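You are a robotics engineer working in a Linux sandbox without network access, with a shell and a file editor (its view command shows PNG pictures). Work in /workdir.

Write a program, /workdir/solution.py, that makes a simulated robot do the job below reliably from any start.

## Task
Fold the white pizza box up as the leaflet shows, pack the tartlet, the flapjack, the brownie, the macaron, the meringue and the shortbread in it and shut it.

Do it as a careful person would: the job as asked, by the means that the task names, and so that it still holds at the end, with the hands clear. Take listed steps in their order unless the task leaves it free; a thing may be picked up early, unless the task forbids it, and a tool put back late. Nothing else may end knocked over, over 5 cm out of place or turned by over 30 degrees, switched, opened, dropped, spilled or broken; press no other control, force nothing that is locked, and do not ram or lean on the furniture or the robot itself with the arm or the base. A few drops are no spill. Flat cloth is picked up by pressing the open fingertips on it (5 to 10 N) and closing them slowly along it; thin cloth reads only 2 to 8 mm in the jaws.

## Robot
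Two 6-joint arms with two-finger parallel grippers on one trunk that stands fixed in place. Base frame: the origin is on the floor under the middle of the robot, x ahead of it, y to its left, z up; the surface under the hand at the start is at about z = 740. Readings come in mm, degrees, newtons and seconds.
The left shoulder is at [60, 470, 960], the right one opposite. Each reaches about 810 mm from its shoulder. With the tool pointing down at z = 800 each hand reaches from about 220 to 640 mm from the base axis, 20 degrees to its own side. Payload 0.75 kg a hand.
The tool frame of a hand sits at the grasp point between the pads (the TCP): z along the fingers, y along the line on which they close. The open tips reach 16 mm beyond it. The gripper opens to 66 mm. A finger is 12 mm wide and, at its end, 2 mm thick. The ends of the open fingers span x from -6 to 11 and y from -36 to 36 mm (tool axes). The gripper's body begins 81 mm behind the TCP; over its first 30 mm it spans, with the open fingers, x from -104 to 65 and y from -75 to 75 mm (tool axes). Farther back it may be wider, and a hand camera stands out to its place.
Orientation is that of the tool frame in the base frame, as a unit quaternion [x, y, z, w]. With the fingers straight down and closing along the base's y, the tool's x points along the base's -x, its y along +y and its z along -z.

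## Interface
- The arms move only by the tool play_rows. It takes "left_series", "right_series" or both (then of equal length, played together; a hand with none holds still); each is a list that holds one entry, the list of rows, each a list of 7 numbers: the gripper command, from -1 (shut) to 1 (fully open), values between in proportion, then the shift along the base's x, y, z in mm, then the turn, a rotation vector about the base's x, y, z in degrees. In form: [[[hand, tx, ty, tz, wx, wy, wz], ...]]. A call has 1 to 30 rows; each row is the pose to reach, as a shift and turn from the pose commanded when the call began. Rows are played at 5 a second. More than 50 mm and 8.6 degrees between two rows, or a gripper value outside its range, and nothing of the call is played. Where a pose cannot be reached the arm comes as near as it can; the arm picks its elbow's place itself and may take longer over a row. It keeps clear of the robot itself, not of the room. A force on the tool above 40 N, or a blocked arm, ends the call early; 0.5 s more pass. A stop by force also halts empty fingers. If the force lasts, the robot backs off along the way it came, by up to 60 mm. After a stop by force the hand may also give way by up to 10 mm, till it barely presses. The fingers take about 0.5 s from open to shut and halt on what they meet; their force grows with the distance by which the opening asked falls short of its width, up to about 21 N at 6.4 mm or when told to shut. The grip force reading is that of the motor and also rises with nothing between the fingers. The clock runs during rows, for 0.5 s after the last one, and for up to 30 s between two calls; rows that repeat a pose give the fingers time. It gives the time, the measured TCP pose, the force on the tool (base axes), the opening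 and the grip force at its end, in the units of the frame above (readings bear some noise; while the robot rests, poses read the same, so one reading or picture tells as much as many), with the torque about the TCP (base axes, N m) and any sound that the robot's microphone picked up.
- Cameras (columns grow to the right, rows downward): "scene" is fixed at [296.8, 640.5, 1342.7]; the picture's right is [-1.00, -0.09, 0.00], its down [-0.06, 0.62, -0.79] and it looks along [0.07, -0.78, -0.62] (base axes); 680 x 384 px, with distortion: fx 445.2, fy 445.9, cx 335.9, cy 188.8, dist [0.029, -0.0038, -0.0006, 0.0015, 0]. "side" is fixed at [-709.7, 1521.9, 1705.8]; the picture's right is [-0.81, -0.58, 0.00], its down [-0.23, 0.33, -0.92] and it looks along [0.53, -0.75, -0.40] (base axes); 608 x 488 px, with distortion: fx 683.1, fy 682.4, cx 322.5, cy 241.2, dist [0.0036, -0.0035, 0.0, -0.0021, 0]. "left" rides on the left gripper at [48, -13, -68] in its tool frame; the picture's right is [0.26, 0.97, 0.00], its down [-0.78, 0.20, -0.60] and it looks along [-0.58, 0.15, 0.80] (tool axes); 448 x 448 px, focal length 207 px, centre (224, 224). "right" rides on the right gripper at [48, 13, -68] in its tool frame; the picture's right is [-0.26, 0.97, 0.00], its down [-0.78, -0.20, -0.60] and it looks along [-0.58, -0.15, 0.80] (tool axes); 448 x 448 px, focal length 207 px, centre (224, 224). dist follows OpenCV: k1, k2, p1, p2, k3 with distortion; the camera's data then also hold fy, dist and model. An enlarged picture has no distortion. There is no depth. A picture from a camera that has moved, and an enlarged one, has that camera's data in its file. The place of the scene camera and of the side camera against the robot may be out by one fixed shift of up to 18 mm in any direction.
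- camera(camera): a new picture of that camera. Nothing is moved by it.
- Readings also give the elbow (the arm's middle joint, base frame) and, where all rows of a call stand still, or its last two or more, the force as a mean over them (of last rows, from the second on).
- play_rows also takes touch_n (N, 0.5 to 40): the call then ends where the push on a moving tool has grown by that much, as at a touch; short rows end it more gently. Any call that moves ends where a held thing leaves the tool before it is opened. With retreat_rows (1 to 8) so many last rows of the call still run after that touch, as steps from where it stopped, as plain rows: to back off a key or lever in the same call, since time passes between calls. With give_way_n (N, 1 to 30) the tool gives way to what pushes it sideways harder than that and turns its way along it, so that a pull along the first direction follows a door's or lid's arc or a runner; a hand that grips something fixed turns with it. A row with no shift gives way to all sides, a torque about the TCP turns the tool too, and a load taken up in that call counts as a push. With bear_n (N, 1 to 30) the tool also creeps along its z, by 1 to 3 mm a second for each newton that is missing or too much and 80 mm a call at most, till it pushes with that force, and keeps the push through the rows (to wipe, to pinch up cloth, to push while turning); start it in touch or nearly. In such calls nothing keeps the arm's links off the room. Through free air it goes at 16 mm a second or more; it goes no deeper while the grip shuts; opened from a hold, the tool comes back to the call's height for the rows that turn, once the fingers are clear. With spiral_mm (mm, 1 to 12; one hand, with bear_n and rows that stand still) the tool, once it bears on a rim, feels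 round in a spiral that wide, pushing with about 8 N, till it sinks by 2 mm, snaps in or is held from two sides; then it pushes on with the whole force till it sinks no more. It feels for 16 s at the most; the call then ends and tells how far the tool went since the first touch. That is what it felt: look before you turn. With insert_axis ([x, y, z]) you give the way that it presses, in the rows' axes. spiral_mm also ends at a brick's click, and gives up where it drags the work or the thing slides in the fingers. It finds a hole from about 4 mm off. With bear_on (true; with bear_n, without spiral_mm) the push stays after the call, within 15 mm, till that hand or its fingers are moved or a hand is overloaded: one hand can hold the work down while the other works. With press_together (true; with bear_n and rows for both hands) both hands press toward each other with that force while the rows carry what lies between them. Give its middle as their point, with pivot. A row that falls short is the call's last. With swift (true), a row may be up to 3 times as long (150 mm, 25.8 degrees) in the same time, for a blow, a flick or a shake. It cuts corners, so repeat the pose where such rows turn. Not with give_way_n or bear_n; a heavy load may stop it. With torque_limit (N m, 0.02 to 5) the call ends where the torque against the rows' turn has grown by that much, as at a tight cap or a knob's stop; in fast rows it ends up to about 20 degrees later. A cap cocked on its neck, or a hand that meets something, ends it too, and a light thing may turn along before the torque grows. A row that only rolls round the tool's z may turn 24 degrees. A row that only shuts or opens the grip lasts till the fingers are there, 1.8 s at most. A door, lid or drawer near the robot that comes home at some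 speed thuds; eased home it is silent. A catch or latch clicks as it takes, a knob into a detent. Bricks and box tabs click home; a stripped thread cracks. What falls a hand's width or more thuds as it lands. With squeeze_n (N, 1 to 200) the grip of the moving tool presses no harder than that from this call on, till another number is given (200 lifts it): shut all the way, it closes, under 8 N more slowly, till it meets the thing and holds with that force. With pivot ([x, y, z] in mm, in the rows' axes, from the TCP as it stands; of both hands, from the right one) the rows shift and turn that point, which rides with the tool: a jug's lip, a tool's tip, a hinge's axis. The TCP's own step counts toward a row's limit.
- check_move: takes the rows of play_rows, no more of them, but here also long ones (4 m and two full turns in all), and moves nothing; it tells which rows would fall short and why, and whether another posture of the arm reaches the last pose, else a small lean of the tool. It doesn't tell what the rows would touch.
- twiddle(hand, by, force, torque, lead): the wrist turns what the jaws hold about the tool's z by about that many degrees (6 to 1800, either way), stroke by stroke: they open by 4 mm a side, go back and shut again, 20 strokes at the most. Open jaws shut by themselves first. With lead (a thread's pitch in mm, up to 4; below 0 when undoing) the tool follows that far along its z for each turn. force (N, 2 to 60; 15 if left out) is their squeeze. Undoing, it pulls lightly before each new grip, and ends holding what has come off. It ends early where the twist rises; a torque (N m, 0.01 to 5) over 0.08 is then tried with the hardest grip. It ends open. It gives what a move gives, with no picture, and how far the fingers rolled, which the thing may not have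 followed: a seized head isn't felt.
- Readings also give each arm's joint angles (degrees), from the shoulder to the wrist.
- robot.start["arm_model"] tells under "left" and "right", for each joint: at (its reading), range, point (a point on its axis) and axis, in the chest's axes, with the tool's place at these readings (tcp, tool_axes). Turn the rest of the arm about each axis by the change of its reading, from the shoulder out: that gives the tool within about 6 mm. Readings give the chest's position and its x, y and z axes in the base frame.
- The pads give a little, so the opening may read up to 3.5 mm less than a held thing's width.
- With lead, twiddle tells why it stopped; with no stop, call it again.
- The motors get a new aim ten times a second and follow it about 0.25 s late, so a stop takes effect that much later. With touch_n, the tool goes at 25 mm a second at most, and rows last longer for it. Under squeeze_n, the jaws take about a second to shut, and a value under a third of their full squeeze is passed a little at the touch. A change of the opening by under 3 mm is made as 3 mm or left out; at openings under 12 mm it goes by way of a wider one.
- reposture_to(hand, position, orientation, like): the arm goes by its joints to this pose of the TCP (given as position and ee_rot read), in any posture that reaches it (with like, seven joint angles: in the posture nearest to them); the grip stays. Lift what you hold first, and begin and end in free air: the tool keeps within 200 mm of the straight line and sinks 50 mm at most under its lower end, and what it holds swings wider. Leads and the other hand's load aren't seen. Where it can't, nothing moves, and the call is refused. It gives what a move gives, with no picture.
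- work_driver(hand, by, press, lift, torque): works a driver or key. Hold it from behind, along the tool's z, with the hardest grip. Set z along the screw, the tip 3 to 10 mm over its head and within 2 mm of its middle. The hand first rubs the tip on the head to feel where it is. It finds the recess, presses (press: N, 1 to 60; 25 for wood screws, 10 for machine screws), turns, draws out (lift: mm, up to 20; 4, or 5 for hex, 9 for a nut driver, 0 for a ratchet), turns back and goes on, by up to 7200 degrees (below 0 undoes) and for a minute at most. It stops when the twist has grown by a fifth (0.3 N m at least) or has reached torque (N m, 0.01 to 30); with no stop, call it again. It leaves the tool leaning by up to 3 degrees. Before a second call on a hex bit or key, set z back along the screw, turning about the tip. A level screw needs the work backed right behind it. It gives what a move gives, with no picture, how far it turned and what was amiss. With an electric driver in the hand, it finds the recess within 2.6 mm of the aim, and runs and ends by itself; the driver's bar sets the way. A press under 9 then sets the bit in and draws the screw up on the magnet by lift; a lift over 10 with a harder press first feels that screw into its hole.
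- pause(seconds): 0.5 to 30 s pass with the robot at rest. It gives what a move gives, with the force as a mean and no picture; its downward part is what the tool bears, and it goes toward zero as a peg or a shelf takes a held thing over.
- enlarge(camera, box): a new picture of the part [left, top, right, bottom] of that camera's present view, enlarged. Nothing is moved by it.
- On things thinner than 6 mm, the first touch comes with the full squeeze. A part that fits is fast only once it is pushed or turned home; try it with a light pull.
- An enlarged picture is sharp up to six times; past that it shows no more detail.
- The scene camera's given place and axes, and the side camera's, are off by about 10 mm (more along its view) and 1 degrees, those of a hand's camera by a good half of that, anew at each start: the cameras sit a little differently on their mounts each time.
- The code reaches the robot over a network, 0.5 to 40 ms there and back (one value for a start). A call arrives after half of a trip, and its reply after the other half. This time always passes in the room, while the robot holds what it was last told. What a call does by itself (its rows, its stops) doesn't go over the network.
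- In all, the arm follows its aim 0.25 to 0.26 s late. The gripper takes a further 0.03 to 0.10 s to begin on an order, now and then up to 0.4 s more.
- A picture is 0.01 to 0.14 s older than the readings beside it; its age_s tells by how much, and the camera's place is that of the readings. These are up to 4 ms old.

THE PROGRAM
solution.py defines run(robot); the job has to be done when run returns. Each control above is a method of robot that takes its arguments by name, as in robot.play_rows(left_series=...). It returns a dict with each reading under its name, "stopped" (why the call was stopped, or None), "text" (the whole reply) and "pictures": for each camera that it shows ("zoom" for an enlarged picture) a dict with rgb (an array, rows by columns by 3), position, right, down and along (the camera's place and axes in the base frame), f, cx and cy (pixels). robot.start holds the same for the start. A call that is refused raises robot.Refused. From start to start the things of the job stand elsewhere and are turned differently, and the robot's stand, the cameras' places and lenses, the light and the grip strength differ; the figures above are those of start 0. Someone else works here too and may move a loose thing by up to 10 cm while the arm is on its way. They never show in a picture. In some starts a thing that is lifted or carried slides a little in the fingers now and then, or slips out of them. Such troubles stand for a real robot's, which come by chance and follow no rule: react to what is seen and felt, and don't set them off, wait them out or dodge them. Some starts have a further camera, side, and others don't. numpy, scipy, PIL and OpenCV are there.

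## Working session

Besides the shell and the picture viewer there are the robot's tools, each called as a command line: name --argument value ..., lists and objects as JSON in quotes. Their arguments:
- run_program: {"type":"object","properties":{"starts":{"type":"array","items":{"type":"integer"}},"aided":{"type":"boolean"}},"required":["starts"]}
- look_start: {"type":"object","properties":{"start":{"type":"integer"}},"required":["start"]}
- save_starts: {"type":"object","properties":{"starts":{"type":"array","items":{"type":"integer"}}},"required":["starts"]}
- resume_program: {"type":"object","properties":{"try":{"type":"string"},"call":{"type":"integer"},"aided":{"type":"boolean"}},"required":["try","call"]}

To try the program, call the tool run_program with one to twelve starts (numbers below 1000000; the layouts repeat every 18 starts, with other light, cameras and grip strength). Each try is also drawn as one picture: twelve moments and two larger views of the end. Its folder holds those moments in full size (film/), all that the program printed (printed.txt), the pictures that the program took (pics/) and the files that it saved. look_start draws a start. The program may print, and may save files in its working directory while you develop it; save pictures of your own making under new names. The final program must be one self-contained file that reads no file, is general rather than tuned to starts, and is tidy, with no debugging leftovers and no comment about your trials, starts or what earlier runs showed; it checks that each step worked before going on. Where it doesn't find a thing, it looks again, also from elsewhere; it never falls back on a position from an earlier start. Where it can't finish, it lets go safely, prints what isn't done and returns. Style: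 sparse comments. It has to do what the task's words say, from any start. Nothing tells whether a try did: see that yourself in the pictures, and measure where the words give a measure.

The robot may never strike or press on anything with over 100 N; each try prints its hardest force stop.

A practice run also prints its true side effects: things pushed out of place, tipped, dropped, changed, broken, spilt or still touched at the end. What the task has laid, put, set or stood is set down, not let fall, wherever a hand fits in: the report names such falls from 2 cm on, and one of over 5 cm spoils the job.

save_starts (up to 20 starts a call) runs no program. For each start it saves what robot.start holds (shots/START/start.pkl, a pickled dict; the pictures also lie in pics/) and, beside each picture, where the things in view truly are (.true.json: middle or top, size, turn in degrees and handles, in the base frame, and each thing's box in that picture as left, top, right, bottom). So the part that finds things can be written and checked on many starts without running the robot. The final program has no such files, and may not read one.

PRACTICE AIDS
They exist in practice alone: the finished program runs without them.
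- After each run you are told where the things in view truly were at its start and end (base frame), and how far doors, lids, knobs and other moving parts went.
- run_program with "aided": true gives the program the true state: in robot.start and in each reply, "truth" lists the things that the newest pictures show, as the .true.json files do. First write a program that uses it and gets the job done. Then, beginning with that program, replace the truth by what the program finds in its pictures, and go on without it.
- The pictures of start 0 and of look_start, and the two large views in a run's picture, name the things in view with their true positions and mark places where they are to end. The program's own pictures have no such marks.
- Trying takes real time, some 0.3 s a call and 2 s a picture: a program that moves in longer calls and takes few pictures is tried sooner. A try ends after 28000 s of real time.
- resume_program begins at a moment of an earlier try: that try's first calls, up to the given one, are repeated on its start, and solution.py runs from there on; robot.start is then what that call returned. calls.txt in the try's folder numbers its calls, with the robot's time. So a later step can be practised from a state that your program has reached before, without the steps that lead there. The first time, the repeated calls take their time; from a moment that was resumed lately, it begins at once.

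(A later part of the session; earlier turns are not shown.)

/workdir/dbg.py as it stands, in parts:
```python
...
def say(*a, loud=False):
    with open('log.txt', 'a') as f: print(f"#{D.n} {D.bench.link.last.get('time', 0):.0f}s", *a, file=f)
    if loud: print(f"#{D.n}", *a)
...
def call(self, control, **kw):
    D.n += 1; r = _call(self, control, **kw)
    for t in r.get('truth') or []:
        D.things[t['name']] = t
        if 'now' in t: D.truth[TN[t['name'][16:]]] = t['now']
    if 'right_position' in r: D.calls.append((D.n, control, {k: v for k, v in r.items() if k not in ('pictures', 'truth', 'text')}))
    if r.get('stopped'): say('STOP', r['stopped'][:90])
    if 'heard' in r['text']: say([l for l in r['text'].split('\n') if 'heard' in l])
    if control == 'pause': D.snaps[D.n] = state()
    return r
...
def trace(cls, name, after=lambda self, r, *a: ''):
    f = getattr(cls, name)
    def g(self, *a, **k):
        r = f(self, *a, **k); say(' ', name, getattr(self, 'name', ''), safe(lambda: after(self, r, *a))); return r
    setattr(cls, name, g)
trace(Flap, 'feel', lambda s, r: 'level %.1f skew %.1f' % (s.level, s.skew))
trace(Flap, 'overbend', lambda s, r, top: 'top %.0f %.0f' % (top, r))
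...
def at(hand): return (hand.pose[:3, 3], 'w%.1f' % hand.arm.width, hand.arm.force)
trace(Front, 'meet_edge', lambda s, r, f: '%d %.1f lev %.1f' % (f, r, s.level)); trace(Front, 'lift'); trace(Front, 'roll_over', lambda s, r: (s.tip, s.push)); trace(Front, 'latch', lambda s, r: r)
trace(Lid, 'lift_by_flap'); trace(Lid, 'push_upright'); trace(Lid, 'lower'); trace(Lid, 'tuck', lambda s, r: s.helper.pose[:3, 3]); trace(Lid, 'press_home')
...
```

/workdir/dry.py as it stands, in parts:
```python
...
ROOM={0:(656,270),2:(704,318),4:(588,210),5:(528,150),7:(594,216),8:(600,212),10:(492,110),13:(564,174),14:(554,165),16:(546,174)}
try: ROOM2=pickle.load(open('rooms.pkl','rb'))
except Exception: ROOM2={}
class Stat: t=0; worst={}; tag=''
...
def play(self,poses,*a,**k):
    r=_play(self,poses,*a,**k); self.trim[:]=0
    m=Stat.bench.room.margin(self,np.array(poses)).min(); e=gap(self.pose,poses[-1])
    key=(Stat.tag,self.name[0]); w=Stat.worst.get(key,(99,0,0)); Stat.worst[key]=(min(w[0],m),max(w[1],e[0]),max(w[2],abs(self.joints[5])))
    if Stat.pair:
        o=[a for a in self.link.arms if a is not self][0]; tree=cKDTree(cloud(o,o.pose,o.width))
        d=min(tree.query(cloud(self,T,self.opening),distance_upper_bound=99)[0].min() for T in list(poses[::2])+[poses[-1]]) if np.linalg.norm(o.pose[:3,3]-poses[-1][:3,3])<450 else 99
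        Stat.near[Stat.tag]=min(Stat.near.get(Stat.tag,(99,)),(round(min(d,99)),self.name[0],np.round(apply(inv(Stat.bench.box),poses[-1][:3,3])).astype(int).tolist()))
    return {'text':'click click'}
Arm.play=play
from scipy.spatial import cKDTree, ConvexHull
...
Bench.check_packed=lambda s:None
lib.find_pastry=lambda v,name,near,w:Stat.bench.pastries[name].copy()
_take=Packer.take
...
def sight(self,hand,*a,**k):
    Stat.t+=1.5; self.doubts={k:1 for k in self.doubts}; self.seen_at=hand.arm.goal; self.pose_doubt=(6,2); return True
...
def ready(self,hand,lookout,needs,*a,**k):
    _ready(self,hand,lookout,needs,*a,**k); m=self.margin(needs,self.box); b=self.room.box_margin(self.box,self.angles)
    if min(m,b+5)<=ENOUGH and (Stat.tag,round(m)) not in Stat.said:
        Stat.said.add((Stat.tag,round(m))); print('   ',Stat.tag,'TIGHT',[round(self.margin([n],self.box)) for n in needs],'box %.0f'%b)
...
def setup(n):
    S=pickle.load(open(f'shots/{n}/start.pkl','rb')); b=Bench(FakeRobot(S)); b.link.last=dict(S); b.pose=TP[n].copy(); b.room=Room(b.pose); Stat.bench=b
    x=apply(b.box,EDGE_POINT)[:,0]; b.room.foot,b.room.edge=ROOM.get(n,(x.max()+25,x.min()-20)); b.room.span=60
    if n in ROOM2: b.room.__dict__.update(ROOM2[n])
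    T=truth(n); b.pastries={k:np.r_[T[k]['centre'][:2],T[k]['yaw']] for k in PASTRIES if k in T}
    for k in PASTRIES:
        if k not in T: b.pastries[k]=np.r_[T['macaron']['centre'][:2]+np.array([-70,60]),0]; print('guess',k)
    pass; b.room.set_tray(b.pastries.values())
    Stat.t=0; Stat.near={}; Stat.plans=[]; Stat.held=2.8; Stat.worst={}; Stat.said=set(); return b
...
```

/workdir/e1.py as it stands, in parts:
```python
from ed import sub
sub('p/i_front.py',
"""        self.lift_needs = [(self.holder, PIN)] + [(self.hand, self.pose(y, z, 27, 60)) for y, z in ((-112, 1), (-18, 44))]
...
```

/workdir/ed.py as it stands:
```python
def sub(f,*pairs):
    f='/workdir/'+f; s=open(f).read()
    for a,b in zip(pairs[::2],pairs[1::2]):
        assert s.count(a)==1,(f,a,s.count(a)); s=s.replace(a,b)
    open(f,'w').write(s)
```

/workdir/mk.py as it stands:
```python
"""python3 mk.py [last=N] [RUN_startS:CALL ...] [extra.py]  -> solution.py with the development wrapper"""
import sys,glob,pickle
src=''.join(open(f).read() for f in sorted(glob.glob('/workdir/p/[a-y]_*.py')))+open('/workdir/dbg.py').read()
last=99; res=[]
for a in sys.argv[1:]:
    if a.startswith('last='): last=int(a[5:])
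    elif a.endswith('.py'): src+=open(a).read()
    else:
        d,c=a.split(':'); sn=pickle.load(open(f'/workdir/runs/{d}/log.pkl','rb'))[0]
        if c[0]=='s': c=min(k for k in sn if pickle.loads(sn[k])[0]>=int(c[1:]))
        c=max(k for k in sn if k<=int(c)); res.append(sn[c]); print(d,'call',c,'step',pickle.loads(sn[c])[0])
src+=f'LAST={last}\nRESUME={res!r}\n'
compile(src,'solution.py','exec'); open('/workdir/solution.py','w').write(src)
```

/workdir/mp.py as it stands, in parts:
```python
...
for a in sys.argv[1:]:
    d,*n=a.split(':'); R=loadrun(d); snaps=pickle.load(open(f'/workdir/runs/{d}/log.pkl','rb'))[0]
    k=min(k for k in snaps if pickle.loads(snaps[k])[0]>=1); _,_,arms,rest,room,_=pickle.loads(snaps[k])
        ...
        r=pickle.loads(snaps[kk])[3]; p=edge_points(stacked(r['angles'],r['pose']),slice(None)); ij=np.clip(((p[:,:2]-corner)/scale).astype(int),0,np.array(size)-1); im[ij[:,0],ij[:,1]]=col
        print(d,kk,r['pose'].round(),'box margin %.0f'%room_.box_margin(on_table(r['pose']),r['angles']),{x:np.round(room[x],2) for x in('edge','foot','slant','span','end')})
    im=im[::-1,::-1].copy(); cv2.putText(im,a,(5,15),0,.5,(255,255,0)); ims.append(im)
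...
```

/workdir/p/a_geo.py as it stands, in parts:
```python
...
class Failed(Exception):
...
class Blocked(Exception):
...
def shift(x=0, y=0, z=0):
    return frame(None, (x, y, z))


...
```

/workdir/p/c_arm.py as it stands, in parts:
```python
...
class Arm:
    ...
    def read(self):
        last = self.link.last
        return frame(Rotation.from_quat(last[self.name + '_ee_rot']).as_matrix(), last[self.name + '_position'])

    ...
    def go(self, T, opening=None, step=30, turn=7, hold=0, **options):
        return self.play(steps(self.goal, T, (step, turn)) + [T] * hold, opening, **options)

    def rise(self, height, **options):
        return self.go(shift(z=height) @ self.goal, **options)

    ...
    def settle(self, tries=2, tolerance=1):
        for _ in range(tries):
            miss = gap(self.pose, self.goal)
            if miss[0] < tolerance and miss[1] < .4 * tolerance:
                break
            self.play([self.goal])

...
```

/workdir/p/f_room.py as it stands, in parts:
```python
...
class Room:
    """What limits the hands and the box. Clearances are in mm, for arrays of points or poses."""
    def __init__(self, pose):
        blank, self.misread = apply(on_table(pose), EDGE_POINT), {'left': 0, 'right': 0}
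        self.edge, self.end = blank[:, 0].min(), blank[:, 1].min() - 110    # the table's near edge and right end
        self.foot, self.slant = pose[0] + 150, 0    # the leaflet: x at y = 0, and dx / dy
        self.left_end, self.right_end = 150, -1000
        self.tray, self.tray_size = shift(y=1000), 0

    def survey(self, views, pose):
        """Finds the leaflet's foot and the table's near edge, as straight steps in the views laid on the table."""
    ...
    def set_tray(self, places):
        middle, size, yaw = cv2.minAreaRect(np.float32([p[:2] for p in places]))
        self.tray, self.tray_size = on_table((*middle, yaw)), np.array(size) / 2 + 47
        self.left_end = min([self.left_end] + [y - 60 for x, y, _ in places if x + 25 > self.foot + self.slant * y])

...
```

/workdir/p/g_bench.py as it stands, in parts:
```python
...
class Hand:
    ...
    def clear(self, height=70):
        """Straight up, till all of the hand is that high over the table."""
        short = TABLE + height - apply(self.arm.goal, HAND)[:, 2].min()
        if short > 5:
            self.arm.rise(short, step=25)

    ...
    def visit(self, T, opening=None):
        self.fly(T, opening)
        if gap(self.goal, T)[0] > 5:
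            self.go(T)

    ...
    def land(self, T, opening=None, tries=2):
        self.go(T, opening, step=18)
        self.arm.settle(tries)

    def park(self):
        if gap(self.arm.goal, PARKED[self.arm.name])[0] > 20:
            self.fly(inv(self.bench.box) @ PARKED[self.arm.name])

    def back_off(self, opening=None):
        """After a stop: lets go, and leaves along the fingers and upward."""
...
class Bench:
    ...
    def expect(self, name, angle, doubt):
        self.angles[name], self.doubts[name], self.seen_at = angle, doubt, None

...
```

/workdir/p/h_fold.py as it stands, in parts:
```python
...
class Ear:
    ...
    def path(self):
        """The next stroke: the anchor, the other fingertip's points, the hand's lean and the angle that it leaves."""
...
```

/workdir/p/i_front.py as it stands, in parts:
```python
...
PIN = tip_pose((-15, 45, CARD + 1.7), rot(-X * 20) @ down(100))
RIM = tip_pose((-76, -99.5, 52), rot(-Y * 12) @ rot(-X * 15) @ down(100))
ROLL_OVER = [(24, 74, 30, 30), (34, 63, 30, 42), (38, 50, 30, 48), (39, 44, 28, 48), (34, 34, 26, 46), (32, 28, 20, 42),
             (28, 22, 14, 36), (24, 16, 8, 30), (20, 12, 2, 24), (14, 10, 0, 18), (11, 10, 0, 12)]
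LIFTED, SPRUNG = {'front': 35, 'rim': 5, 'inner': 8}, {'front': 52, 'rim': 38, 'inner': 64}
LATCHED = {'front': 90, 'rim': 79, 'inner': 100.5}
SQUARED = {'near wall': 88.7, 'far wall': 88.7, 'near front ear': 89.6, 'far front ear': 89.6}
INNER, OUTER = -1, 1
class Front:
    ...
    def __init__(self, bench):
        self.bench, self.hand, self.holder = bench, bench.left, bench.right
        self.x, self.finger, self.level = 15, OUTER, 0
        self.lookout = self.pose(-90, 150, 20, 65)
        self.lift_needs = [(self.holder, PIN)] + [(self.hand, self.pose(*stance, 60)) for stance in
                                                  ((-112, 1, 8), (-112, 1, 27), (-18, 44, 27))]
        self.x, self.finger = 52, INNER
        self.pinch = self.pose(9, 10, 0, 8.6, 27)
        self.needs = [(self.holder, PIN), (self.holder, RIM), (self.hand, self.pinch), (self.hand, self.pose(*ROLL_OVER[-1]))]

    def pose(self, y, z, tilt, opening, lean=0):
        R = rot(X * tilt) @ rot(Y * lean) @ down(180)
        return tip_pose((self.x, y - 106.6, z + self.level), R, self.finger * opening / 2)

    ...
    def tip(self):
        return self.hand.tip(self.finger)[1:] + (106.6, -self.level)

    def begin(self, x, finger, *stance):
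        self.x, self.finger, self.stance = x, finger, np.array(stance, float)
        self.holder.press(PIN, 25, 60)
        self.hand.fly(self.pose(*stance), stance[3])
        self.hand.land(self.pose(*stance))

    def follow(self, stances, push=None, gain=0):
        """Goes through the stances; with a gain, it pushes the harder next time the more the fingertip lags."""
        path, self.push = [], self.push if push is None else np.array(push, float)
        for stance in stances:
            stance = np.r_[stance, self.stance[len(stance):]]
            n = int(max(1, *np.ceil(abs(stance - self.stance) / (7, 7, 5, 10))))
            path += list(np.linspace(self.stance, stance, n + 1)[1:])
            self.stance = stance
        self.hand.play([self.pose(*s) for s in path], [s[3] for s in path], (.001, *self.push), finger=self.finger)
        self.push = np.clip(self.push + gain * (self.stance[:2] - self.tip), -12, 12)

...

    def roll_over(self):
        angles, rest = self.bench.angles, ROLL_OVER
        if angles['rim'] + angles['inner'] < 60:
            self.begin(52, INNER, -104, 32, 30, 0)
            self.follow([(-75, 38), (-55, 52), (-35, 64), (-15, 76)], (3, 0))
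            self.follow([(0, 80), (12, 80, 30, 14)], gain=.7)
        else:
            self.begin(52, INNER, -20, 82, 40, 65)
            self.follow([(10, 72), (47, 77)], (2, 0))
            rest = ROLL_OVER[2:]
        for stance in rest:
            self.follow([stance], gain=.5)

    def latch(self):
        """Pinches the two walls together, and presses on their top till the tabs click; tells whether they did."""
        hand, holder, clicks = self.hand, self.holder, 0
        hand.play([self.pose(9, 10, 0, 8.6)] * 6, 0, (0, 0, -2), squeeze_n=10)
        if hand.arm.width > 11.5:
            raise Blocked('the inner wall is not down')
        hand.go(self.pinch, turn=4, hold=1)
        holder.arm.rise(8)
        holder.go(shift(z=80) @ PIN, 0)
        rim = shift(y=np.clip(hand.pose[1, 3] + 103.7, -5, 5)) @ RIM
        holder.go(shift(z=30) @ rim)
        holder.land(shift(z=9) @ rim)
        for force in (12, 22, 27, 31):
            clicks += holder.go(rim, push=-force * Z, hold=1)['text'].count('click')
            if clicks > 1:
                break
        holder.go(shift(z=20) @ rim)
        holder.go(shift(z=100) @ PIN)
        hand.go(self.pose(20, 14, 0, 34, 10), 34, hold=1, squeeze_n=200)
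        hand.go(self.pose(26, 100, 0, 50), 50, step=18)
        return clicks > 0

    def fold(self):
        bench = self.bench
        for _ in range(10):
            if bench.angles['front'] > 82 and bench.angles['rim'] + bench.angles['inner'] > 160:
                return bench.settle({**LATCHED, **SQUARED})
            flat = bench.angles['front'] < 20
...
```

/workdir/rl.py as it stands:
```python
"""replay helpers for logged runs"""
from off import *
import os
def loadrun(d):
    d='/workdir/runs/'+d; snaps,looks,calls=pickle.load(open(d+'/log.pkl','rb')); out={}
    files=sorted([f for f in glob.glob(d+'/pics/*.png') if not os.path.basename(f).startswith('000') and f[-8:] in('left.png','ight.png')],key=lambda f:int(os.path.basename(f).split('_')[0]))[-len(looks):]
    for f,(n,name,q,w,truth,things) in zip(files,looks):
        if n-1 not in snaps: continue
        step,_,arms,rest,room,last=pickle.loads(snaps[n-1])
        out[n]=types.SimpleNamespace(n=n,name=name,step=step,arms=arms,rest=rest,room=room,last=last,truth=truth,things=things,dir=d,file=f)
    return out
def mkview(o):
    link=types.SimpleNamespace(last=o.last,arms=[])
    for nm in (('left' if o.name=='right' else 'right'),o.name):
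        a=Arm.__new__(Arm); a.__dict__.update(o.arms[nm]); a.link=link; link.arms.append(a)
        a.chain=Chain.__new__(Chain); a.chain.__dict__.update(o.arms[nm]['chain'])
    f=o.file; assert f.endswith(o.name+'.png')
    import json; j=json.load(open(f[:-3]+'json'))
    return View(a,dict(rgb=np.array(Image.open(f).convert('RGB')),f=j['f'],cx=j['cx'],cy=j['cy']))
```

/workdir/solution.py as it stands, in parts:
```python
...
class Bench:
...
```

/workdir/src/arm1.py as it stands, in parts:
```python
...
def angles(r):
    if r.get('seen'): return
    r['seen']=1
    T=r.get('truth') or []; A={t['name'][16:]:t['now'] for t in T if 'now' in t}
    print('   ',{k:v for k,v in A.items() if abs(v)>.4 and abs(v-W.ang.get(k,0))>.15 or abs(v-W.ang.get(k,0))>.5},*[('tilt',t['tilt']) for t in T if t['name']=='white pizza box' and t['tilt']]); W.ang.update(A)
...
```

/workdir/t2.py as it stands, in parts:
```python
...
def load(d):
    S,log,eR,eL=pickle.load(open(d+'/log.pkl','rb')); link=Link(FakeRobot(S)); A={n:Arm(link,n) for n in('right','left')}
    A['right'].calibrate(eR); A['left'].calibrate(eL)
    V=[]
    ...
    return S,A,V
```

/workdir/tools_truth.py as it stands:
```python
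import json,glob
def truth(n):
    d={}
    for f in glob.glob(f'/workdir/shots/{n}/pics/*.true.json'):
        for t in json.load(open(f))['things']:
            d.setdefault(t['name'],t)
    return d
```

```bash
cd /workdir; python3 - <<'E'
s=open('p/i_front.py').read()
a=s.index('ROLL_OVER ='); b=s.index('LATCHED = {')
s=s[:a]+'''CLOSING = [(35, 35, 6, 39), (29, 28, 2, 32), (23, 25, 0, 25), (16, 24, 0, 18), (11, 24, 0, 12)]
LIFTED, SPRUNG = {'front': 34, 'rim': 10, 'inner': 1}, {'front': 53, 'rim': 43, 'inner': 60}
'''+s[b:]
a=s.index('    def roll_over(self):')
s=s[:a]+'''    def roll_over(self):
        """Stands the front wall up and folds the inner wall over the ears, with the other finger behind it."""
        if self.bench.angles['front'] < 44:
            self.begin(52, INNER, -104, 32, 30, 0)
            self.follow([(-75, 38), (-55, 52), (-35, 64), (-15, 76)], (3, 0))
            for stance in ((0, 80), (12, 82, 30, 18), (25, 80, 25, 40), (36, 68, 18, 49)):
                self.follow([stance], gain=.6)
        else:
            self.begin(52, INNER, -20, 82, 40, 65)
            self.follow([(10, 72), (47, 77)], (2, 0))
        self.follow([(40, 54, 13, 48)], gain=.5)
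        for _ in range(7):
            self.follow([(38, 43, 11, 46)] * 2, gain=.7)
            if self.tip[1] < 46.5:
                break
        else:
            raise Blocked('the inner wall does not turn down')
        self.push = np.array([0, -2])
        for stance in CLOSING:
            self.follow([stance], gain=.5)

    def straddle(self):
        self.begin(52, INNER, 24, 66, 0, 42)
        self.follow([(24, 24), CLOSING[-1]], (0, 0))

    def latch(self):
        """Pinches the two walls together, and presses on their top till the tabs click."""
        hand, holder = self.hand, self.holder
        for lift in (1, 5, 9):
            hand.play([self.pose(9, 23, 0, 8.6)] * 6, 0, lift * Z, squeeze_n=10)
            if hand.arm.width < 11.5:
                break
        else:
            raise Blocked('the inner wall is not down')
        hand.go(self.pinch, turn=4, hold=1)
        holder.arm.rise(8)
        holder.go(shift(z=80) @ PIN, 0)
        rim = shift(y=np.clip(hand.pose[1, 3] + 103.7, -5, 5)) @ RIM
        holder.go(shift(z=30) @ rim)
        holder.land(shift(z=9) @ rim)
        for force in (12, 23, 28, 31):
            holder.go(rim, push=-force * Z, hold=1)
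            hand.go(self.pinch, push=(11 - force) * Z, hold=1)
            if self.bench.link.clicks > 1:
                break
        hand.go(self.pinch)
        holder.go(shift(z=20) @ rim)
        holder.go(shift(z=100) @ PIN)
        hand.go(self.pose(20, 27, 0, 34, 10), 34, hold=1, squeeze_n=200)
        hand.go(self.pose(26, 100, 0, 50), 50, step=18)

    def fold(self):
        bench, link, pressed = self.bench, self.bench.link, 0
        for _ in range(14):
            before = {name: bench.angles[name] for name in LATCHED}
            flat, upright = before['front'] < 20, before['front'] > 72
            if not upright:
                link.clicks = pressed = 0
            elif link.clicks > 1 or pressed > 2:
                return bench.settle({**LATCHED, **SQUARED})
            bench.ready(self.hand, self.lookout, *((self.lift_needs, self.needs) if flat else (self.needs,)))
            try:
                if flat:
                    self.lift()
                else:
                    self.straddle() if upright else self.roll_over()
                    self.latch()
                    pressed += 1
                self.holder.clear()
            except Blocked:
                self.holder.back_off(60)
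                self.hand.back_off(60)
            likely, otherwise = (LIFTED, before) if flat else (LATCHED, SPRUNG) if link.clicks else (SPRUNG, LATCHED)
            for name, doubt in (('front', 5), ('rim', 3), ('inner', 10)):
                bench.expect(name, likely[name], doubt)
            for name, angle in SQUARED.items():
                bench.expect(name, angle if likely is LATCHED else angle - 3, 3)
            bench.pose_doubt = (10, 3)
            self.holder.park()
            self.hand.visit(self.lookout, 65)
            bench.sight(self.hand, otherwise)
        raise Failed('the front wall would not latch')
'''
open('p/i_front.py','w').write(s)
from ed import sub
sub('p/i_front.py','self.pose(-90, 150, 20, 65)','self.pose(-20, 150, 20, 65)',
'self.pose(9, 10, 0, 8.6, 27)','self.pose(9, 23, 0, 8.6, 27)','ROLL_OVER[-1]','CLOSING[-1]',
'self.tip), -12, 12)','self.tip), (-12, -24), 12)')
sub('mp.py',"('edge','foot','slant','span','end')","('edge','foot','slant','left_end','right_end','end')")
sub('dry.py','b.room.span=60','b.room.left_end=60',"    return {'text':'click click'}\n","    if Stat.tag=='fold_front' and self.name=='right' and np.min(k.get('push',0))<-22 and poses[-1][2,3]>780: self.link.clicks+=2\n    return {'text':''}\n")
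E
cat > mkrooms.py <<'E'
"""re-survey the room from logged calibration views -> rooms.pkl"""
from rl import *
import re
out={}
for d in sorted(glob.glob('runs/0[89]*_start*'),reverse=True):
    d=d[5:]; n=int(d.split('start')[1])%18
    if n in out or not os.path.exists(f'runs/{d}/log.pkl'): continue
    try:
        snaps=pickle.load(open(f'runs/{d}/log.pkl','rb'))[0]
        if pickle.loads(snaps[min(snaps)])[0]>0: continue
        R=loadrun(d); k=min(k for k in snaps if pickle.loads(snaps[k])[0]>=1); _,_,arms,rest,room,_=pickle.loads(snaps[k])
        views=[]
        for c in [c for c in R if c<k][1:19]:
            R[c].arms={a:{**R[c].arms[a],**{x:arms[a][x] for x in('errors','offsets','base','mount')}} for a in arms}; views.append(mkview(R[c]))
        r=Room(rest['pose']); r.survey(views,rest['pose']); r.set_tray(rest['pastries'].values()); out[n]=r.__dict__
        print(n,d,rest['pose'].round(),{x:round(float(v),2) for x,v in r.__dict__.items() if x in('edge','end','foot','slant','left_end','right_end')})
    except Exception as e: print(d,'ERR',repr(e)[:80])
pickle.dump(out,open('rooms.pkl','wb'))
E
python3 mkrooms.py 2>&1 | grep -v ERR
```

```text
16 091_start88 [ 373. -226.  182.] {'edge': 173.5, 'end': -735.28, 'foot': 547.76, 'slant': 0.01, 'left_end': -115.5, 'right_end': -615.5}
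14 091_start86 [ 386. -166.  184.] {'edge': 173.5, 'end': -677.47, 'foot': 546.21, 'slant': -0.05, 'left_end': -13.5, 'right_end': -513.5}
10 091_start82 [ 255. -239.  172.] {'edge': 71.08, 'end': -752.97, 'foot': 483.72, 'slant': -0.02, 'left_end': -118.5, 'right_end': -618.5}
8 091_start80 [ 351. -145.  180.] {'edge': 212.5, 'end': -651.98, 'foot': 599.4, 'slant': 0.02, 'left_end': 1.5, 'right_end': -498.5}
7 091_start79 [ 379. -208.  200.] {'edge': 215.5, 'end': -717.85, 'foot': 601.81, 'slant': 0.04, 'left_end': 73.5, 'right_end': -426.5}
4 091_start76 [ 425. -213.  190.] {'edge': 209.5, 'end': -727.73, 'foot': 566.18, 'slant': -0.1, 'left_end': 13.5, 'right_end': -486.5}
3 091_start75 [ 459. -162.  172.] {'edge': 263.5, 'end': -675.79, 'foot': 642.21, 'slant': 0.06, 'left_end': 31.5, 'right_end': -468.5}
2 091_start74 [ 511. -353.  154.] {'edge': 317.5, 'end': -855.19, 'foot': 694.44, 'slant': -0.02, 'left_end': -97.5, 'right_end': -597.5}
0 091_start72 [ 458. -230.  185.] {'edge': 269.5, 'end': -742.18, 'foot': 683.34, 'slant': 0.13, 'left_end': -46.5, 'right_end': -546.5}
13 091_start13 [ 363. -258.  169.] {'edge': 173.5, 'end': -772.9, 'foot': 545.42, 'slant': -0.07, 'left_end': 1.5, 'right_end': -498.5}
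17 088_start17 [ 418. -131.  170.] {'edge': 215.5, 'end': -646.07, 'foot': 613.76, 'slant': 0.04, 'left_end': -4.5, 'right_end': -504.5}
1 088_start1 [ 376. -201.  178.] {'edge': 206.5, 'end': -710.14, 'foot': 596.5, 'slant': 0.0, 'left_end': 19.5, 'right_end': -480.5}
```

```bash
cd /workdir; nproc; (for g in "0 1 2 3 4 5" "6 7 8 9 10 11" "12 13 14 15 16 17"; do python3 dry.py $g > /tmp/dry_${g%% *}.txt 2>&1 & done; wait); cat /tmp/dry_0.txt /tmp/dry_6.txt /tmp/dry_12.txt | grep -v "fold_ears move" | sed 's/  */ /g' | cut -c1-170
```

```text
2
0 [ 452.1 -228. 185.4] foot 683.3423692329322 edge 269.5
 near wall move [ 452. -228. 185.] -> [ 430. -210. 185.4] [ 0. -10. 2.8]
 near back ear move [ 430. -210. 185.] -> [ 430. -210. 185.4] [103. 0. 30.]
 near back ear move [ 430. -210. 185.] -> [ 430. -210. 185.4] [-103. 0. 30.]
 fold_front move [ 430. -210. 185.] -> [ 370. -150. 185.4] [-103. 0. 30.]
 fold_front move [ 370. -150. 185.] -> [ 370. -120. 162.] [-103. 0. 30.]
 flap move [ 370. -120. 162.] -> [ 380. -120. 192.] [-103. 0. 30.]
 pack move [ 380. -120. 192.] -> [340. -50. 186.] [-103. 0. 30.]
 sim 1058 s, cpu 24 s {('move', 'r'): [-14, 0, 65], ('pack', 'r'): [-29, 7, 47]}
1 [ 383.3 -205.7 177.9] foot 596.5 edge 206.5
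 near wall move [ 383. -206. 178.] -> [ 420. -230. 177.9] [-103. 0. 30.]
 near back ear move [ 420. -230. 178.] -> [ 420. -230. 177.9] [103. 0. 30.]
 near back ear move [ 420. -230. 178.] -> [ 420. -230. 177.9] [-103. 0. 30.]
 fold_front move [ 420. -230. 178.] -> [ 340. -200. 186.] [-103. 0. 30.]
 fold_front move [ 340. -200. 186.] -> [ 370. -130. 162.] [-103. 0. 30.]
 flap move [ 370. -130. 162.] -> [ 410. -110. 180.] [103. 0. 30.]
 pack move [ 410. -110. 180.] -> [320. -80. 186.] [-103. 0. 30.]
 shut move [320. -80. 186.] -> [320. -90. 174.] [-103. 0. 30.]
 sim 1074 s, cpu 30 s {('move', 'r'): [-20, 3, 61]}
2 [ 505. -362.6 153.4] foot 694.4354236254773 edge 317.5
 near wall move [ 505. -363. 153.] -> [ 480. -410. 153.4] [ 0. -10. 2.8]
 near back ear move [ 480. -410. 153.] -> [ 480. -410. 153.4] [103. 0. 30.]
 near back ear move [ 480. -410. 153.] -> [ 480. -410. 153.4] [-103. 0. 30.]
 fold_front move [ 480. -410. 153.] -> [ 370. -210. 186.] [-103. 0. 30.]
 fold_front move [ 370. -210. 186.] -> [ 380. -150. 186.] [103. 55. 30.]
 fold_front TIGHT [55, 17, 6, 7] box 3
 near wing move [ 380. -150. 186.] -> [ 380. -140. 204.] [103. 0. 30.]
 pack move [ 380. -140. 204.] -> [360. -70. 204.] [-35. -10. 2.8]
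 pack TIGHT [29, 6, 29] box 2
 shut move [360. -70. 204.] -> [ 390. -230. 204.] [103. 0. 30.]
 sim 1075 s, cpu 31 s {('fold_front', 'l'): [-8, 0, 92], ('raise_lid', 'l'): [20, 0, 168]}
3 [ 457.2 -160.7 172. ] foot 642.2073096984144 edge 263.5
 far wall move [ 457. -161. 172.] -> [ 410. -210. 180.] [103. 0. 30.]
 near back ear move [ 410. -210. 180.] -> [ 410. -210. 180.] [103. 0. 30.]
 near back ear move [ 410. -210. 180.] -> [ 410. -210. 180.] [-103. 0. 30.]
 fold_front move [ 410. -210. 180.] -> [ 370. -130. 168.] [-103. 0. 30.]
 near wing move [ 370. -130. 168.] -> [ 380. -130. 192.] [-103. 0. 30.]
 pack move [ 380. -130. 192.] -> [340. 0. 192.] [ 0. -10. 2.8]
 sim 1045 s, cpu 25 s {('shut', 'l'): [-6, 0, 161], ('pack', 'r'): [-9, 0, 42]}
4 [ 428.4 -202.1 190.6] foot 566.1753643662831 edge 209.5
 near wall move [ 428. -202. 191.] -> [ 410. -270. 190.6] [ 0. -10. 2.8]
 far wall move [ 410. -270. 191.] -> [ 380. -270. 180.] [103. 0. 30.]
 near back ear move [ 380. -270. 180.] -> [ 380. -270. 180.] [103. 0. 30.]
 near back ear move [ 380. -270. 180.] -> [ 380. -270. 180.] [-103. 0. 30.]
 fold_front move [ 380. -270. 180.] -> [ 300. -230. 180.] [-103. 0. 30.]
 fold_front move [ 300. -230. 180.] -> [ 370. -140. 174.] [-103. 0. 30.]
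 near wing move [ 370. -140. 174.] -> [ 370. -140. 192.] [-103. 0. 30.]
 pack move [ 370. -140. 192.] -> [ 300. -100. 180.] [-103. 0. 30.]
 sim 1065 s, cpu 31 s {('fold_front', 'l'): [-2, 0, 83]}
5 [ 307.6 -118.3 186.4] foot 528 edge 150
 near wall move [ 308. -118. 186.] -> [ 400. -130. 174.] [-103. 55. 30.]
 far front ear move [ 400. -130. 174.] -> [ 350. -160. 174.] [ 0. -10. 2.8]
 near back ear move [ 350. -160. 174.] -> [ 380. -160. 174.] [ 0. -10. 2.8]
 near back ear move [ 380. -160. 174.] -> [ 380. -160. 174.] [103. 0. 30.]
 near back ear move [ 380. -160. 174.] -> [ 380. -160. 174.] [-103. 55. 30.]
 fold_front move [ 380. -160. 174.] -> [340. -70. 156.] [-103. 55. 30.]
 far wing move [340. -70. 156.] -> [350. -70. 174.] [-103. 0. 30.]
 near wing move [350. -70. 174.] -> [380. -70. 186.] [-103. 0. 30.]
 sim 1054 s, cpu 28 s {('move', 'r'): [-15, 0, 55], ('near wall', 'r'): [-5, 0, 55]}
6 [ 337.3 -252. 188.8] foot 548.7940569277678 edge 150.5135657623929
 near wall move [ 337. -252. 189.] -> [ 410. -250. 174.] [-103. 55. 30.]
 far front ear move [ 410. -250. 174.] -> [ 380. -250. 180.] [103. 0. 30.]
 near back ear move [ 380. -250. 180.] -> [ 380. -250. 180.] [103. 0. 30.]
 near back ear move [ 380. -250. 180.] -> [ 380. -250. 180.] [-103. 0. 30.]
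 fold_front move [ 380. -250. 180.] -> [ 310. -220. 180.] [-103. 0. 30.]
 fold_front move [ 310. -220. 180.] -> [ 350. -150. 162.] [-103. 0. 30.]
 flap move [ 350. -150. 162.] -> [ 420. -150. 180.] [103. -55. 30.]
 raise_lid move [ 420. -150. 180.] -> [ 310. -130. 180.] [ 0. -10. 2.8]
 pack move [ 310. -130. 180.] -> [310. -90. 168.] [-103. 0. 30.]
 shut move [310. -90. 168.] -> [ 320. -120. 174.] [-103. 0. 30.]
 sim 1087 s, cpu 29 s {('move', 'r'): [-4, 0, 74]}
7 [ 376.3 -208.9 199.7] foot 601.8105943764118 edge 215.5
 far wall move [ 376. -209. 200.] -> [ 310. -290. 199.7] [ 0. -10. 2.8]
 near wall move [ 310. -290. 200.] -> [ 420. -290. 180.] [-103. 0. 30.]
 near back ear move [ 420. -290. 180.] -> [ 420. -290. 180.] [103. 0. 30.]
 near back ear move [ 420. -290. 180.] -> [ 420. -290. 180.] [-103. 0. 30.]
 fold_front move [ 420. -290. 180.] -> [ 320. -210. 174.] [-103. 0. 30.]
 fold_front move [ 320. -210. 174.] -> [ 360. -140. 162.] [-103. 0. 30.]
 flap move [ 360. -140. 162.] -> [ 370. -140. 192.] [-103. 0. 30.]
 pack move [ 370. -140. 192.] -> [ 310. -100. 180.] [-103. 0. 30.]
 sim 1068 s, cpu 30 s {('far wall', 'r'): [-26, 0, 86]}
8 [ 348.2 -148. 179.1] foot 599.3986186741704 edge 212.5
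 near wall move [ 348. -148. 179.] -> [ 420. -220. 179.1] [-103. 0. 30.]
 near back ear move [ 420. -220. 179.] -> [ 420. -220. 179.1] [103. 0. 30.]
 near back ear move [ 420. -220. 179.] -> [ 420. -220. 179.1] [-103. 0. 30.]
 fold_front move [ 420. -220. 179.] -> [ 370. -120. 162.] [103. -55. 30.]
 flap move [ 370. -120. 162.] -> [ 440. -120. 174.] [103. 0. 30.]
 raise_lid move [ 440. -120. 174.] -> [350. -10. 174.] [-103. 55. 30.]
 sim 1037 s, cpu 24 s {('raise_lid', 'r'): [37, 0, 168]}
9 [ 437.7 -297.7 193.8] foot 675.6971616035594 edge 241.30947765863374
 far wall move [ 438. -298. 194.] -> [ 430. -290. 174.] [103. 0. 30.]
 near back ear move [ 430. -290. 174.] -> [ 430. -290. 174.] [103. 0. 30.]
 near back ear move [ 430. -290. 174.] -> [ 430. -290. 174.] [-103. 0. 30.]
 fold_front move [ 430. -290. 174.] -> [ 300. -250. 180.] [-103. 0. 30.]
 fold_front move [ 300. -250. 180.] -> [ 350. -170. 180.] [-103. 0. 30.]
 fold_front TIGHT [67, 56, 2, 3] box 24
 near wing move [ 350. -170. 180.] -> [ 370. -160. 192.] [-103. 0. 30.]
 pack move [ 370. -160. 192.] -> [ 290. -140. 180.] [-103. 0. 30.]
 pack TIGHT [-15, -16, 31] box 7
 shut move [ 290. -140. 180.] -> [ 320. -170. 174.] [-103. 0. 30.]
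 sim 1074 s, cpu 33 s {('fold_front', 'l'): [-15, 1, 88]}
10 [ 266.9 -232.8 172.8] foot 483.7227332126796 edge 71.08410488543166
 near wall move [ 267. -233. 173.] -> [ 360. -340. 174.] [-103. 55. 30.]
 near wall TIGHT [-25, 43, 79, 96] box 8
 far front ear move [ 360. -340. 174.] -> [ 310. -320. 174.] [ 0. -10. 2.8]
 near back ear move [ 310. -320. 174.] -> [ 350. -340. 180.] [-103. 55. 30.]
 fold_front move [ 350. -340. 180.] -> [ 290. -250. 180.] [ 0. -10. 2.8]
 fold_front move [ 290. -250. 180.] -> [ 320. -170. 162.] [-103. 0. 30.]
 fold_front TIGHT [13, 13, 6, 12] box 3
 far wing move [ 320. -170. 162.] -> [ 340. -210. 168.] [-103. 55. 30.]
 flap move [ 340. -210. 168.] -> [ 330. -240. 186.] [-103. 0. 30.]
 near wing move [ 330. -240. 186.] -> [ 320. -170. 192.] [-103. 0. 30.]
 near wing TIGHT [-1, 67, 66, 98] box 1
 pack move [ 320. -170. 192.] -> [290. -80. 204.] [-103. 0. 30.]
 shut move [290. -80. 204.] -> [ 330. -270. 192.] [-103. -55. 30.]
 sim 1086 s, cpu 62 s {('move', 'r'): [-16, 2, 79], ('near wall', 'r'): [-34, 0, 78], ('fold_front', 'l'): [-14, 0, 74], ('far wing', 'r'): [-9, 0, 83], ('near wing', 'r'
11 [ 421.9 -127.3 189.6] foot 637.8975540230526 edge 233.4014300178305
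 far wall move [ 422. -127. 190.] -> [ 400. -190. 186.] [103. 0. 30.]
 near back ear move [ 400. -190. 186.] -> [ 400. -190. 186.] [103. 0. 30.]
 near back ear move [ 400. -190. 186.] -> [ 400. -190. 186.] [-103. 0. 30.]
 fold_front move [ 400. -190. 186.] -> [ 370. -130. 168.] [103. -55. 30.]
 near wing move [ 370. -130. 168.] -> [ 370. -130. 192.] [-103. 0. 30.]
 pack move [ 370. -130. 192.] -> [330. -10. 174.] [-103. 0. 30.]
 sim 1055 s, cpu 15 s {('move', 'r'): [-2, 0, 62], ('fold_front', 'l'): [-6, 0, 77], ('pack', 'r'): [-36, 10, 34], ('pack', 'l'): [-2, 0, 89]}
12 [ 354.1 -193.1 177. ] foot 533.8167768594878 edge 179.2065269453034
 far wall move [ 354. -193. 177.] -> [ 320. -190. 177.] [ 0. -10. 2.8]
 near wall move [ 320. -190. 177.] -> [ 400. -190. 174.] [-103. 55. 30.]
 far front ear move [ 400. -190. 174.] -> [ 370. -190. 180.] [103. 0. 30.]
 near back ear move [ 370. -190. 180.] -> [ 370. -190. 180.] [103. 0. 30.]
 near back ear move [ 370. -190. 180.] -> [ 370. -190. 180.] [-103. 0. 30.]
 fold_front move [ 370. -190. 180.] -> [350. -90. 156.] [103. -55. 30.]
 far wing move [350. -90. 156.] -> [350. -90. 174.] [-103. 0. 30.]
 near wing move [350. -90. 174.] -> [ 380. -110. 186.] [-103. 0. 30.]
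 pack move [ 380. -110. 186.] -> [310. -60. 204.] [-103. 0. 30.]
 shut move [310. -60. 204.] -> [320. -90. 174.] [-103. 0. 30.]
 sim 1094 s, cpu 31 s {('move', 'r'): [-16, 2, 61], ('near wall', 'r'): [-4, 0, 62], ('pack', 'r'): [-21, 4, 61]}
13 [ 360.7 -262.1 168. ] foot 545.4216375111652 edge 173.5
 near wall move [ 361. -262. 168.] -> [ 420. -350. 180.] [-103. 55. 30.]
 far front ear move [ 420. -350. 180.] -> [ 390. -340. 180.] [103. 0. 30.]
 near back ear move [ 390. -340. 180.] -> [ 390. -340. 180.] [103. 0. 30.]
 near back ear move [ 390. -340. 180.] -> [ 390. -340. 180.] [-103. 0. 30.]
 fold_front move [ 390. -340. 180.] -> [ 300. -230. 174.] [-103. 0. 30.]
 fold_front move [ 300. -230. 174.] -> [ 360. -140. 162.] [-103. 0. 30.]
 flap move [ 360. -140. 162.] -> [ 370. -140. 192.] [-103. 0. 30.]
 pack move [ 370. -140. 192.] -> [320. -90. 180.] [-103. 0. 30.]
 sim 1065 s, cpu 28 s {('fold_front', 'l'): [-8, 0, 71]}
14 [ 383.9 -169.3 183.6] foot 546.2143428870569 edge 173.5
 near wall move [ 384. -169. 184.] -> [ 400. -260. 183.6] [ 0. -10. 2.8]
 far wall move [ 400. -260. 184.] -> [ 350. -250. 183.6] [ 0. -10. 2.8]
 near front ear move [ 350. -250. 184.] -> [ 380. -250. 183.6] [-103. 0. 30.]
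 near back ear move [ 380. -250. 184.] -> [ 380. -250. 183.6] [103. 0. 30.]
 near back ear move [ 380. -250. 184.] -> [ 380. -250. 183.6] [-103. 0. 30.]
 fold_front move [ 380. -250. 184.] -> [ 320. -210. 168.] [-103. 0. 30.]
 fold_front move [ 320. -210. 168.] -> [ 370. -130. 162.] [-103. 0. 30.]
 flap move [ 370. -130. 162.] -> [ 370. -130. 192.] [-103. 0. 30.]
 pack move [ 370. -130. 192.] -> [320. -80. 186.] [-103. 0. 30.]
 shut move [320. -80. 186.] -> [ 320. -100. 174.] [-103. 0. 30.]
 sim 1087 s, cpu 30 s {('move', 'r'): [-2, 0, 65], ('near wall', 'r'): [-3, 0, 74], ('fold_front', 'l'): [-8, 0, 70], ('pack', 'l'): [-1, 0, 61]}
15 [ 340.9 -197.5 167.9] foot 539.1379202212994 edge 116.72105283847335
 near wall move [ 341. -198. 168.] -> [ 400. -200. 174.] [-103. 55. 30.]
 far front ear move [ 400. -200. 174.] -> [ 370. -220. 180.] [103. 0. 30.]
 near back ear move [ 370. -220. 180.] -> [ 370. -220. 180.] [103. 0. 30.]
 near back ear move [ 370. -220. 180.] -> [ 370. -220. 180.] [-103. 0. 30.]
 fold_front move [ 370. -220. 180.] -> [ 360. -130. 162.] [103. -55. 30.]
 flap move [ 360. -130. 162.] -> [ 410. -120. 180.] [103. 0. 30.]
 pack move [ 410. -120. 180.] -> [310. -80. 180.] [ 0. -10. 2.8]
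 sim 1056 s, cpu 25 s {('move', 'r'): [-3, 0, 59], ('near wall', 'r'): [-4, 0, 63], ('fold_front', 'l'): [-16, 2, 71]}
16 [ 379.8 -226.2 182.2] foot 547.7566382573649 edge 173.5
 near wall move [ 380. -226. 182.] -> [ 390. -220. 182.2] [ 0. -10. 2.8]
 near wall TIGHT [4, 74, 107, 113] box 2
 far wall move [ 390. -220. 182.] -> [ 330. -230. 182.2] [ 0. -10. 2.8]
 near front ear move [ 330. -230. 182.] -> [ 370. -240. 180.] [-103. 0. 30.]
 near back ear move [ 370. -240. 180.] -> [ 370. -240. 180.] [103. 0. 30.]
 near back ear move [ 370. -240. 180.] -> [ 370. -240. 180.] [-103. 0. 30.]
 fold_front move [ 370. -240. 180.] -> [ 300. -230. 174.] [-103. 0. 30.]
 fold_front move [ 300. -230. 174.] -> [ 350. -150. 162.] [-103. 0. 30.]
 flap move [ 350. -150. 162.] -> [ 410. -140. 180.] [103. -55. 30.]
 pack move [ 410. -140. 180.] -> [ 300. -110. 180.] [ 0. -10. 2.8]
 shut move [ 300. -110. 180.] -> [ 320. -130. 174.] [-103. 0. 30.]
 sim 1084 s, cpu 43 s {('near wall', 'r'): [-10, 0, 70], ('fold_front', 'l'): [-8, 0, 71]}
17 [ 414. -131.5 169.6] foot 613.7585940469086 edge 215.5
 far front ear move [ 414. -132. 170.] -> [ 400. -210. 169.6] [103. 0. 30.]
 near back ear move [ 400. -210. 170.] -> [ 400. -210. 169.6] [103. 0. 30.]
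 near back ear move [ 400. -210. 170.] -> [ 400. -210. 169.6] [-103. 0. 30.]
 fold_front move [ 400. -210. 170.] -> [ 370. -120. 162.] [103. -55. 30.]
 flap move [ 370. -120. 162.] -> [ 390. -110. 186.] [103. 0. 30.]
 pack move [ 390. -110. 186.] -> [350. 0. 186.] [ 0. -10. 2.8]
 sim 1045 s, cpu 20 s {('pack', 'r'): [-14, 1, 37]}
```

```bash
cd /workdir; python3 - <<'E'
from ed import sub
sub('dbg.py',"trace(Front, 'latch', lambda s, r: r)","trace(Front, 'latch', lambda s, r: s.bench.link.clicks); trace(Front, 'straddle')",
"trace(Flap, 'feel',","_B = Blocked.__init__\ndef B(self, *a): _B(self, *a); a[0].startswith(('left arm', 'right arm')) or say('BLOCKED', *a)\nBlocked.__init__ = B\ntrace(Flap, 'feel',",
"say('STOP', r['stopped'][:90])","say('STOP', r['stopped'][11:70])")
E
cat > /tmp/t.py <<'E'
import sys; sys.path.insert(0,'/workdir')
from off import *
# test go_on with a fake link
S=pickle.load(open('/workdir/shots/0/start.pkl','rb'))
class R:
    start=S; n=0
    def play_rows(s,**k):
        s.n+=1; print({a:(len(v[0]),np.round(v[0][0],1).tolist()) if 'series' in a else v for a,v in k.items()})
        return {**S,'text':'x','stopped':'stopped in row 2 (left hand): the held thing left the tool; the commanded pose is now the measured one' if s.n==2 else None}
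b=Bench(R())
b.right.arm.go(shift(z=-5)@b.right.arm.goal,push=-20*Z)
try: b.left.arm.go(shift(z=-20)@b.left.arm.goal,40,step=5,push=-3*Z,squeeze_n=200)
except Blocked as e: print(e)
E
python3 /tmp/t.py; python3 mk.py && python3 -c "
import solution"
```

```text
{'right_series': (1, [1.0, -1.6, -2.7, -18.6, -1.7, 1.1, 0.0])}
{'left_series': (4, [0.2, 0.2, 0.2, -2.7, -0.3, -0.4, -0.0]), 'squeeze_n': 200}
{'right_series': (2, [1.0, -0.8, -1.4, -9.3, -0.8, 0.6, 0.0])}
{'left_series': (3, [0.2, 0.2, 0.2, -8.8, -0.2, -0.3, -0.0]), 'squeeze_n': 200}
```

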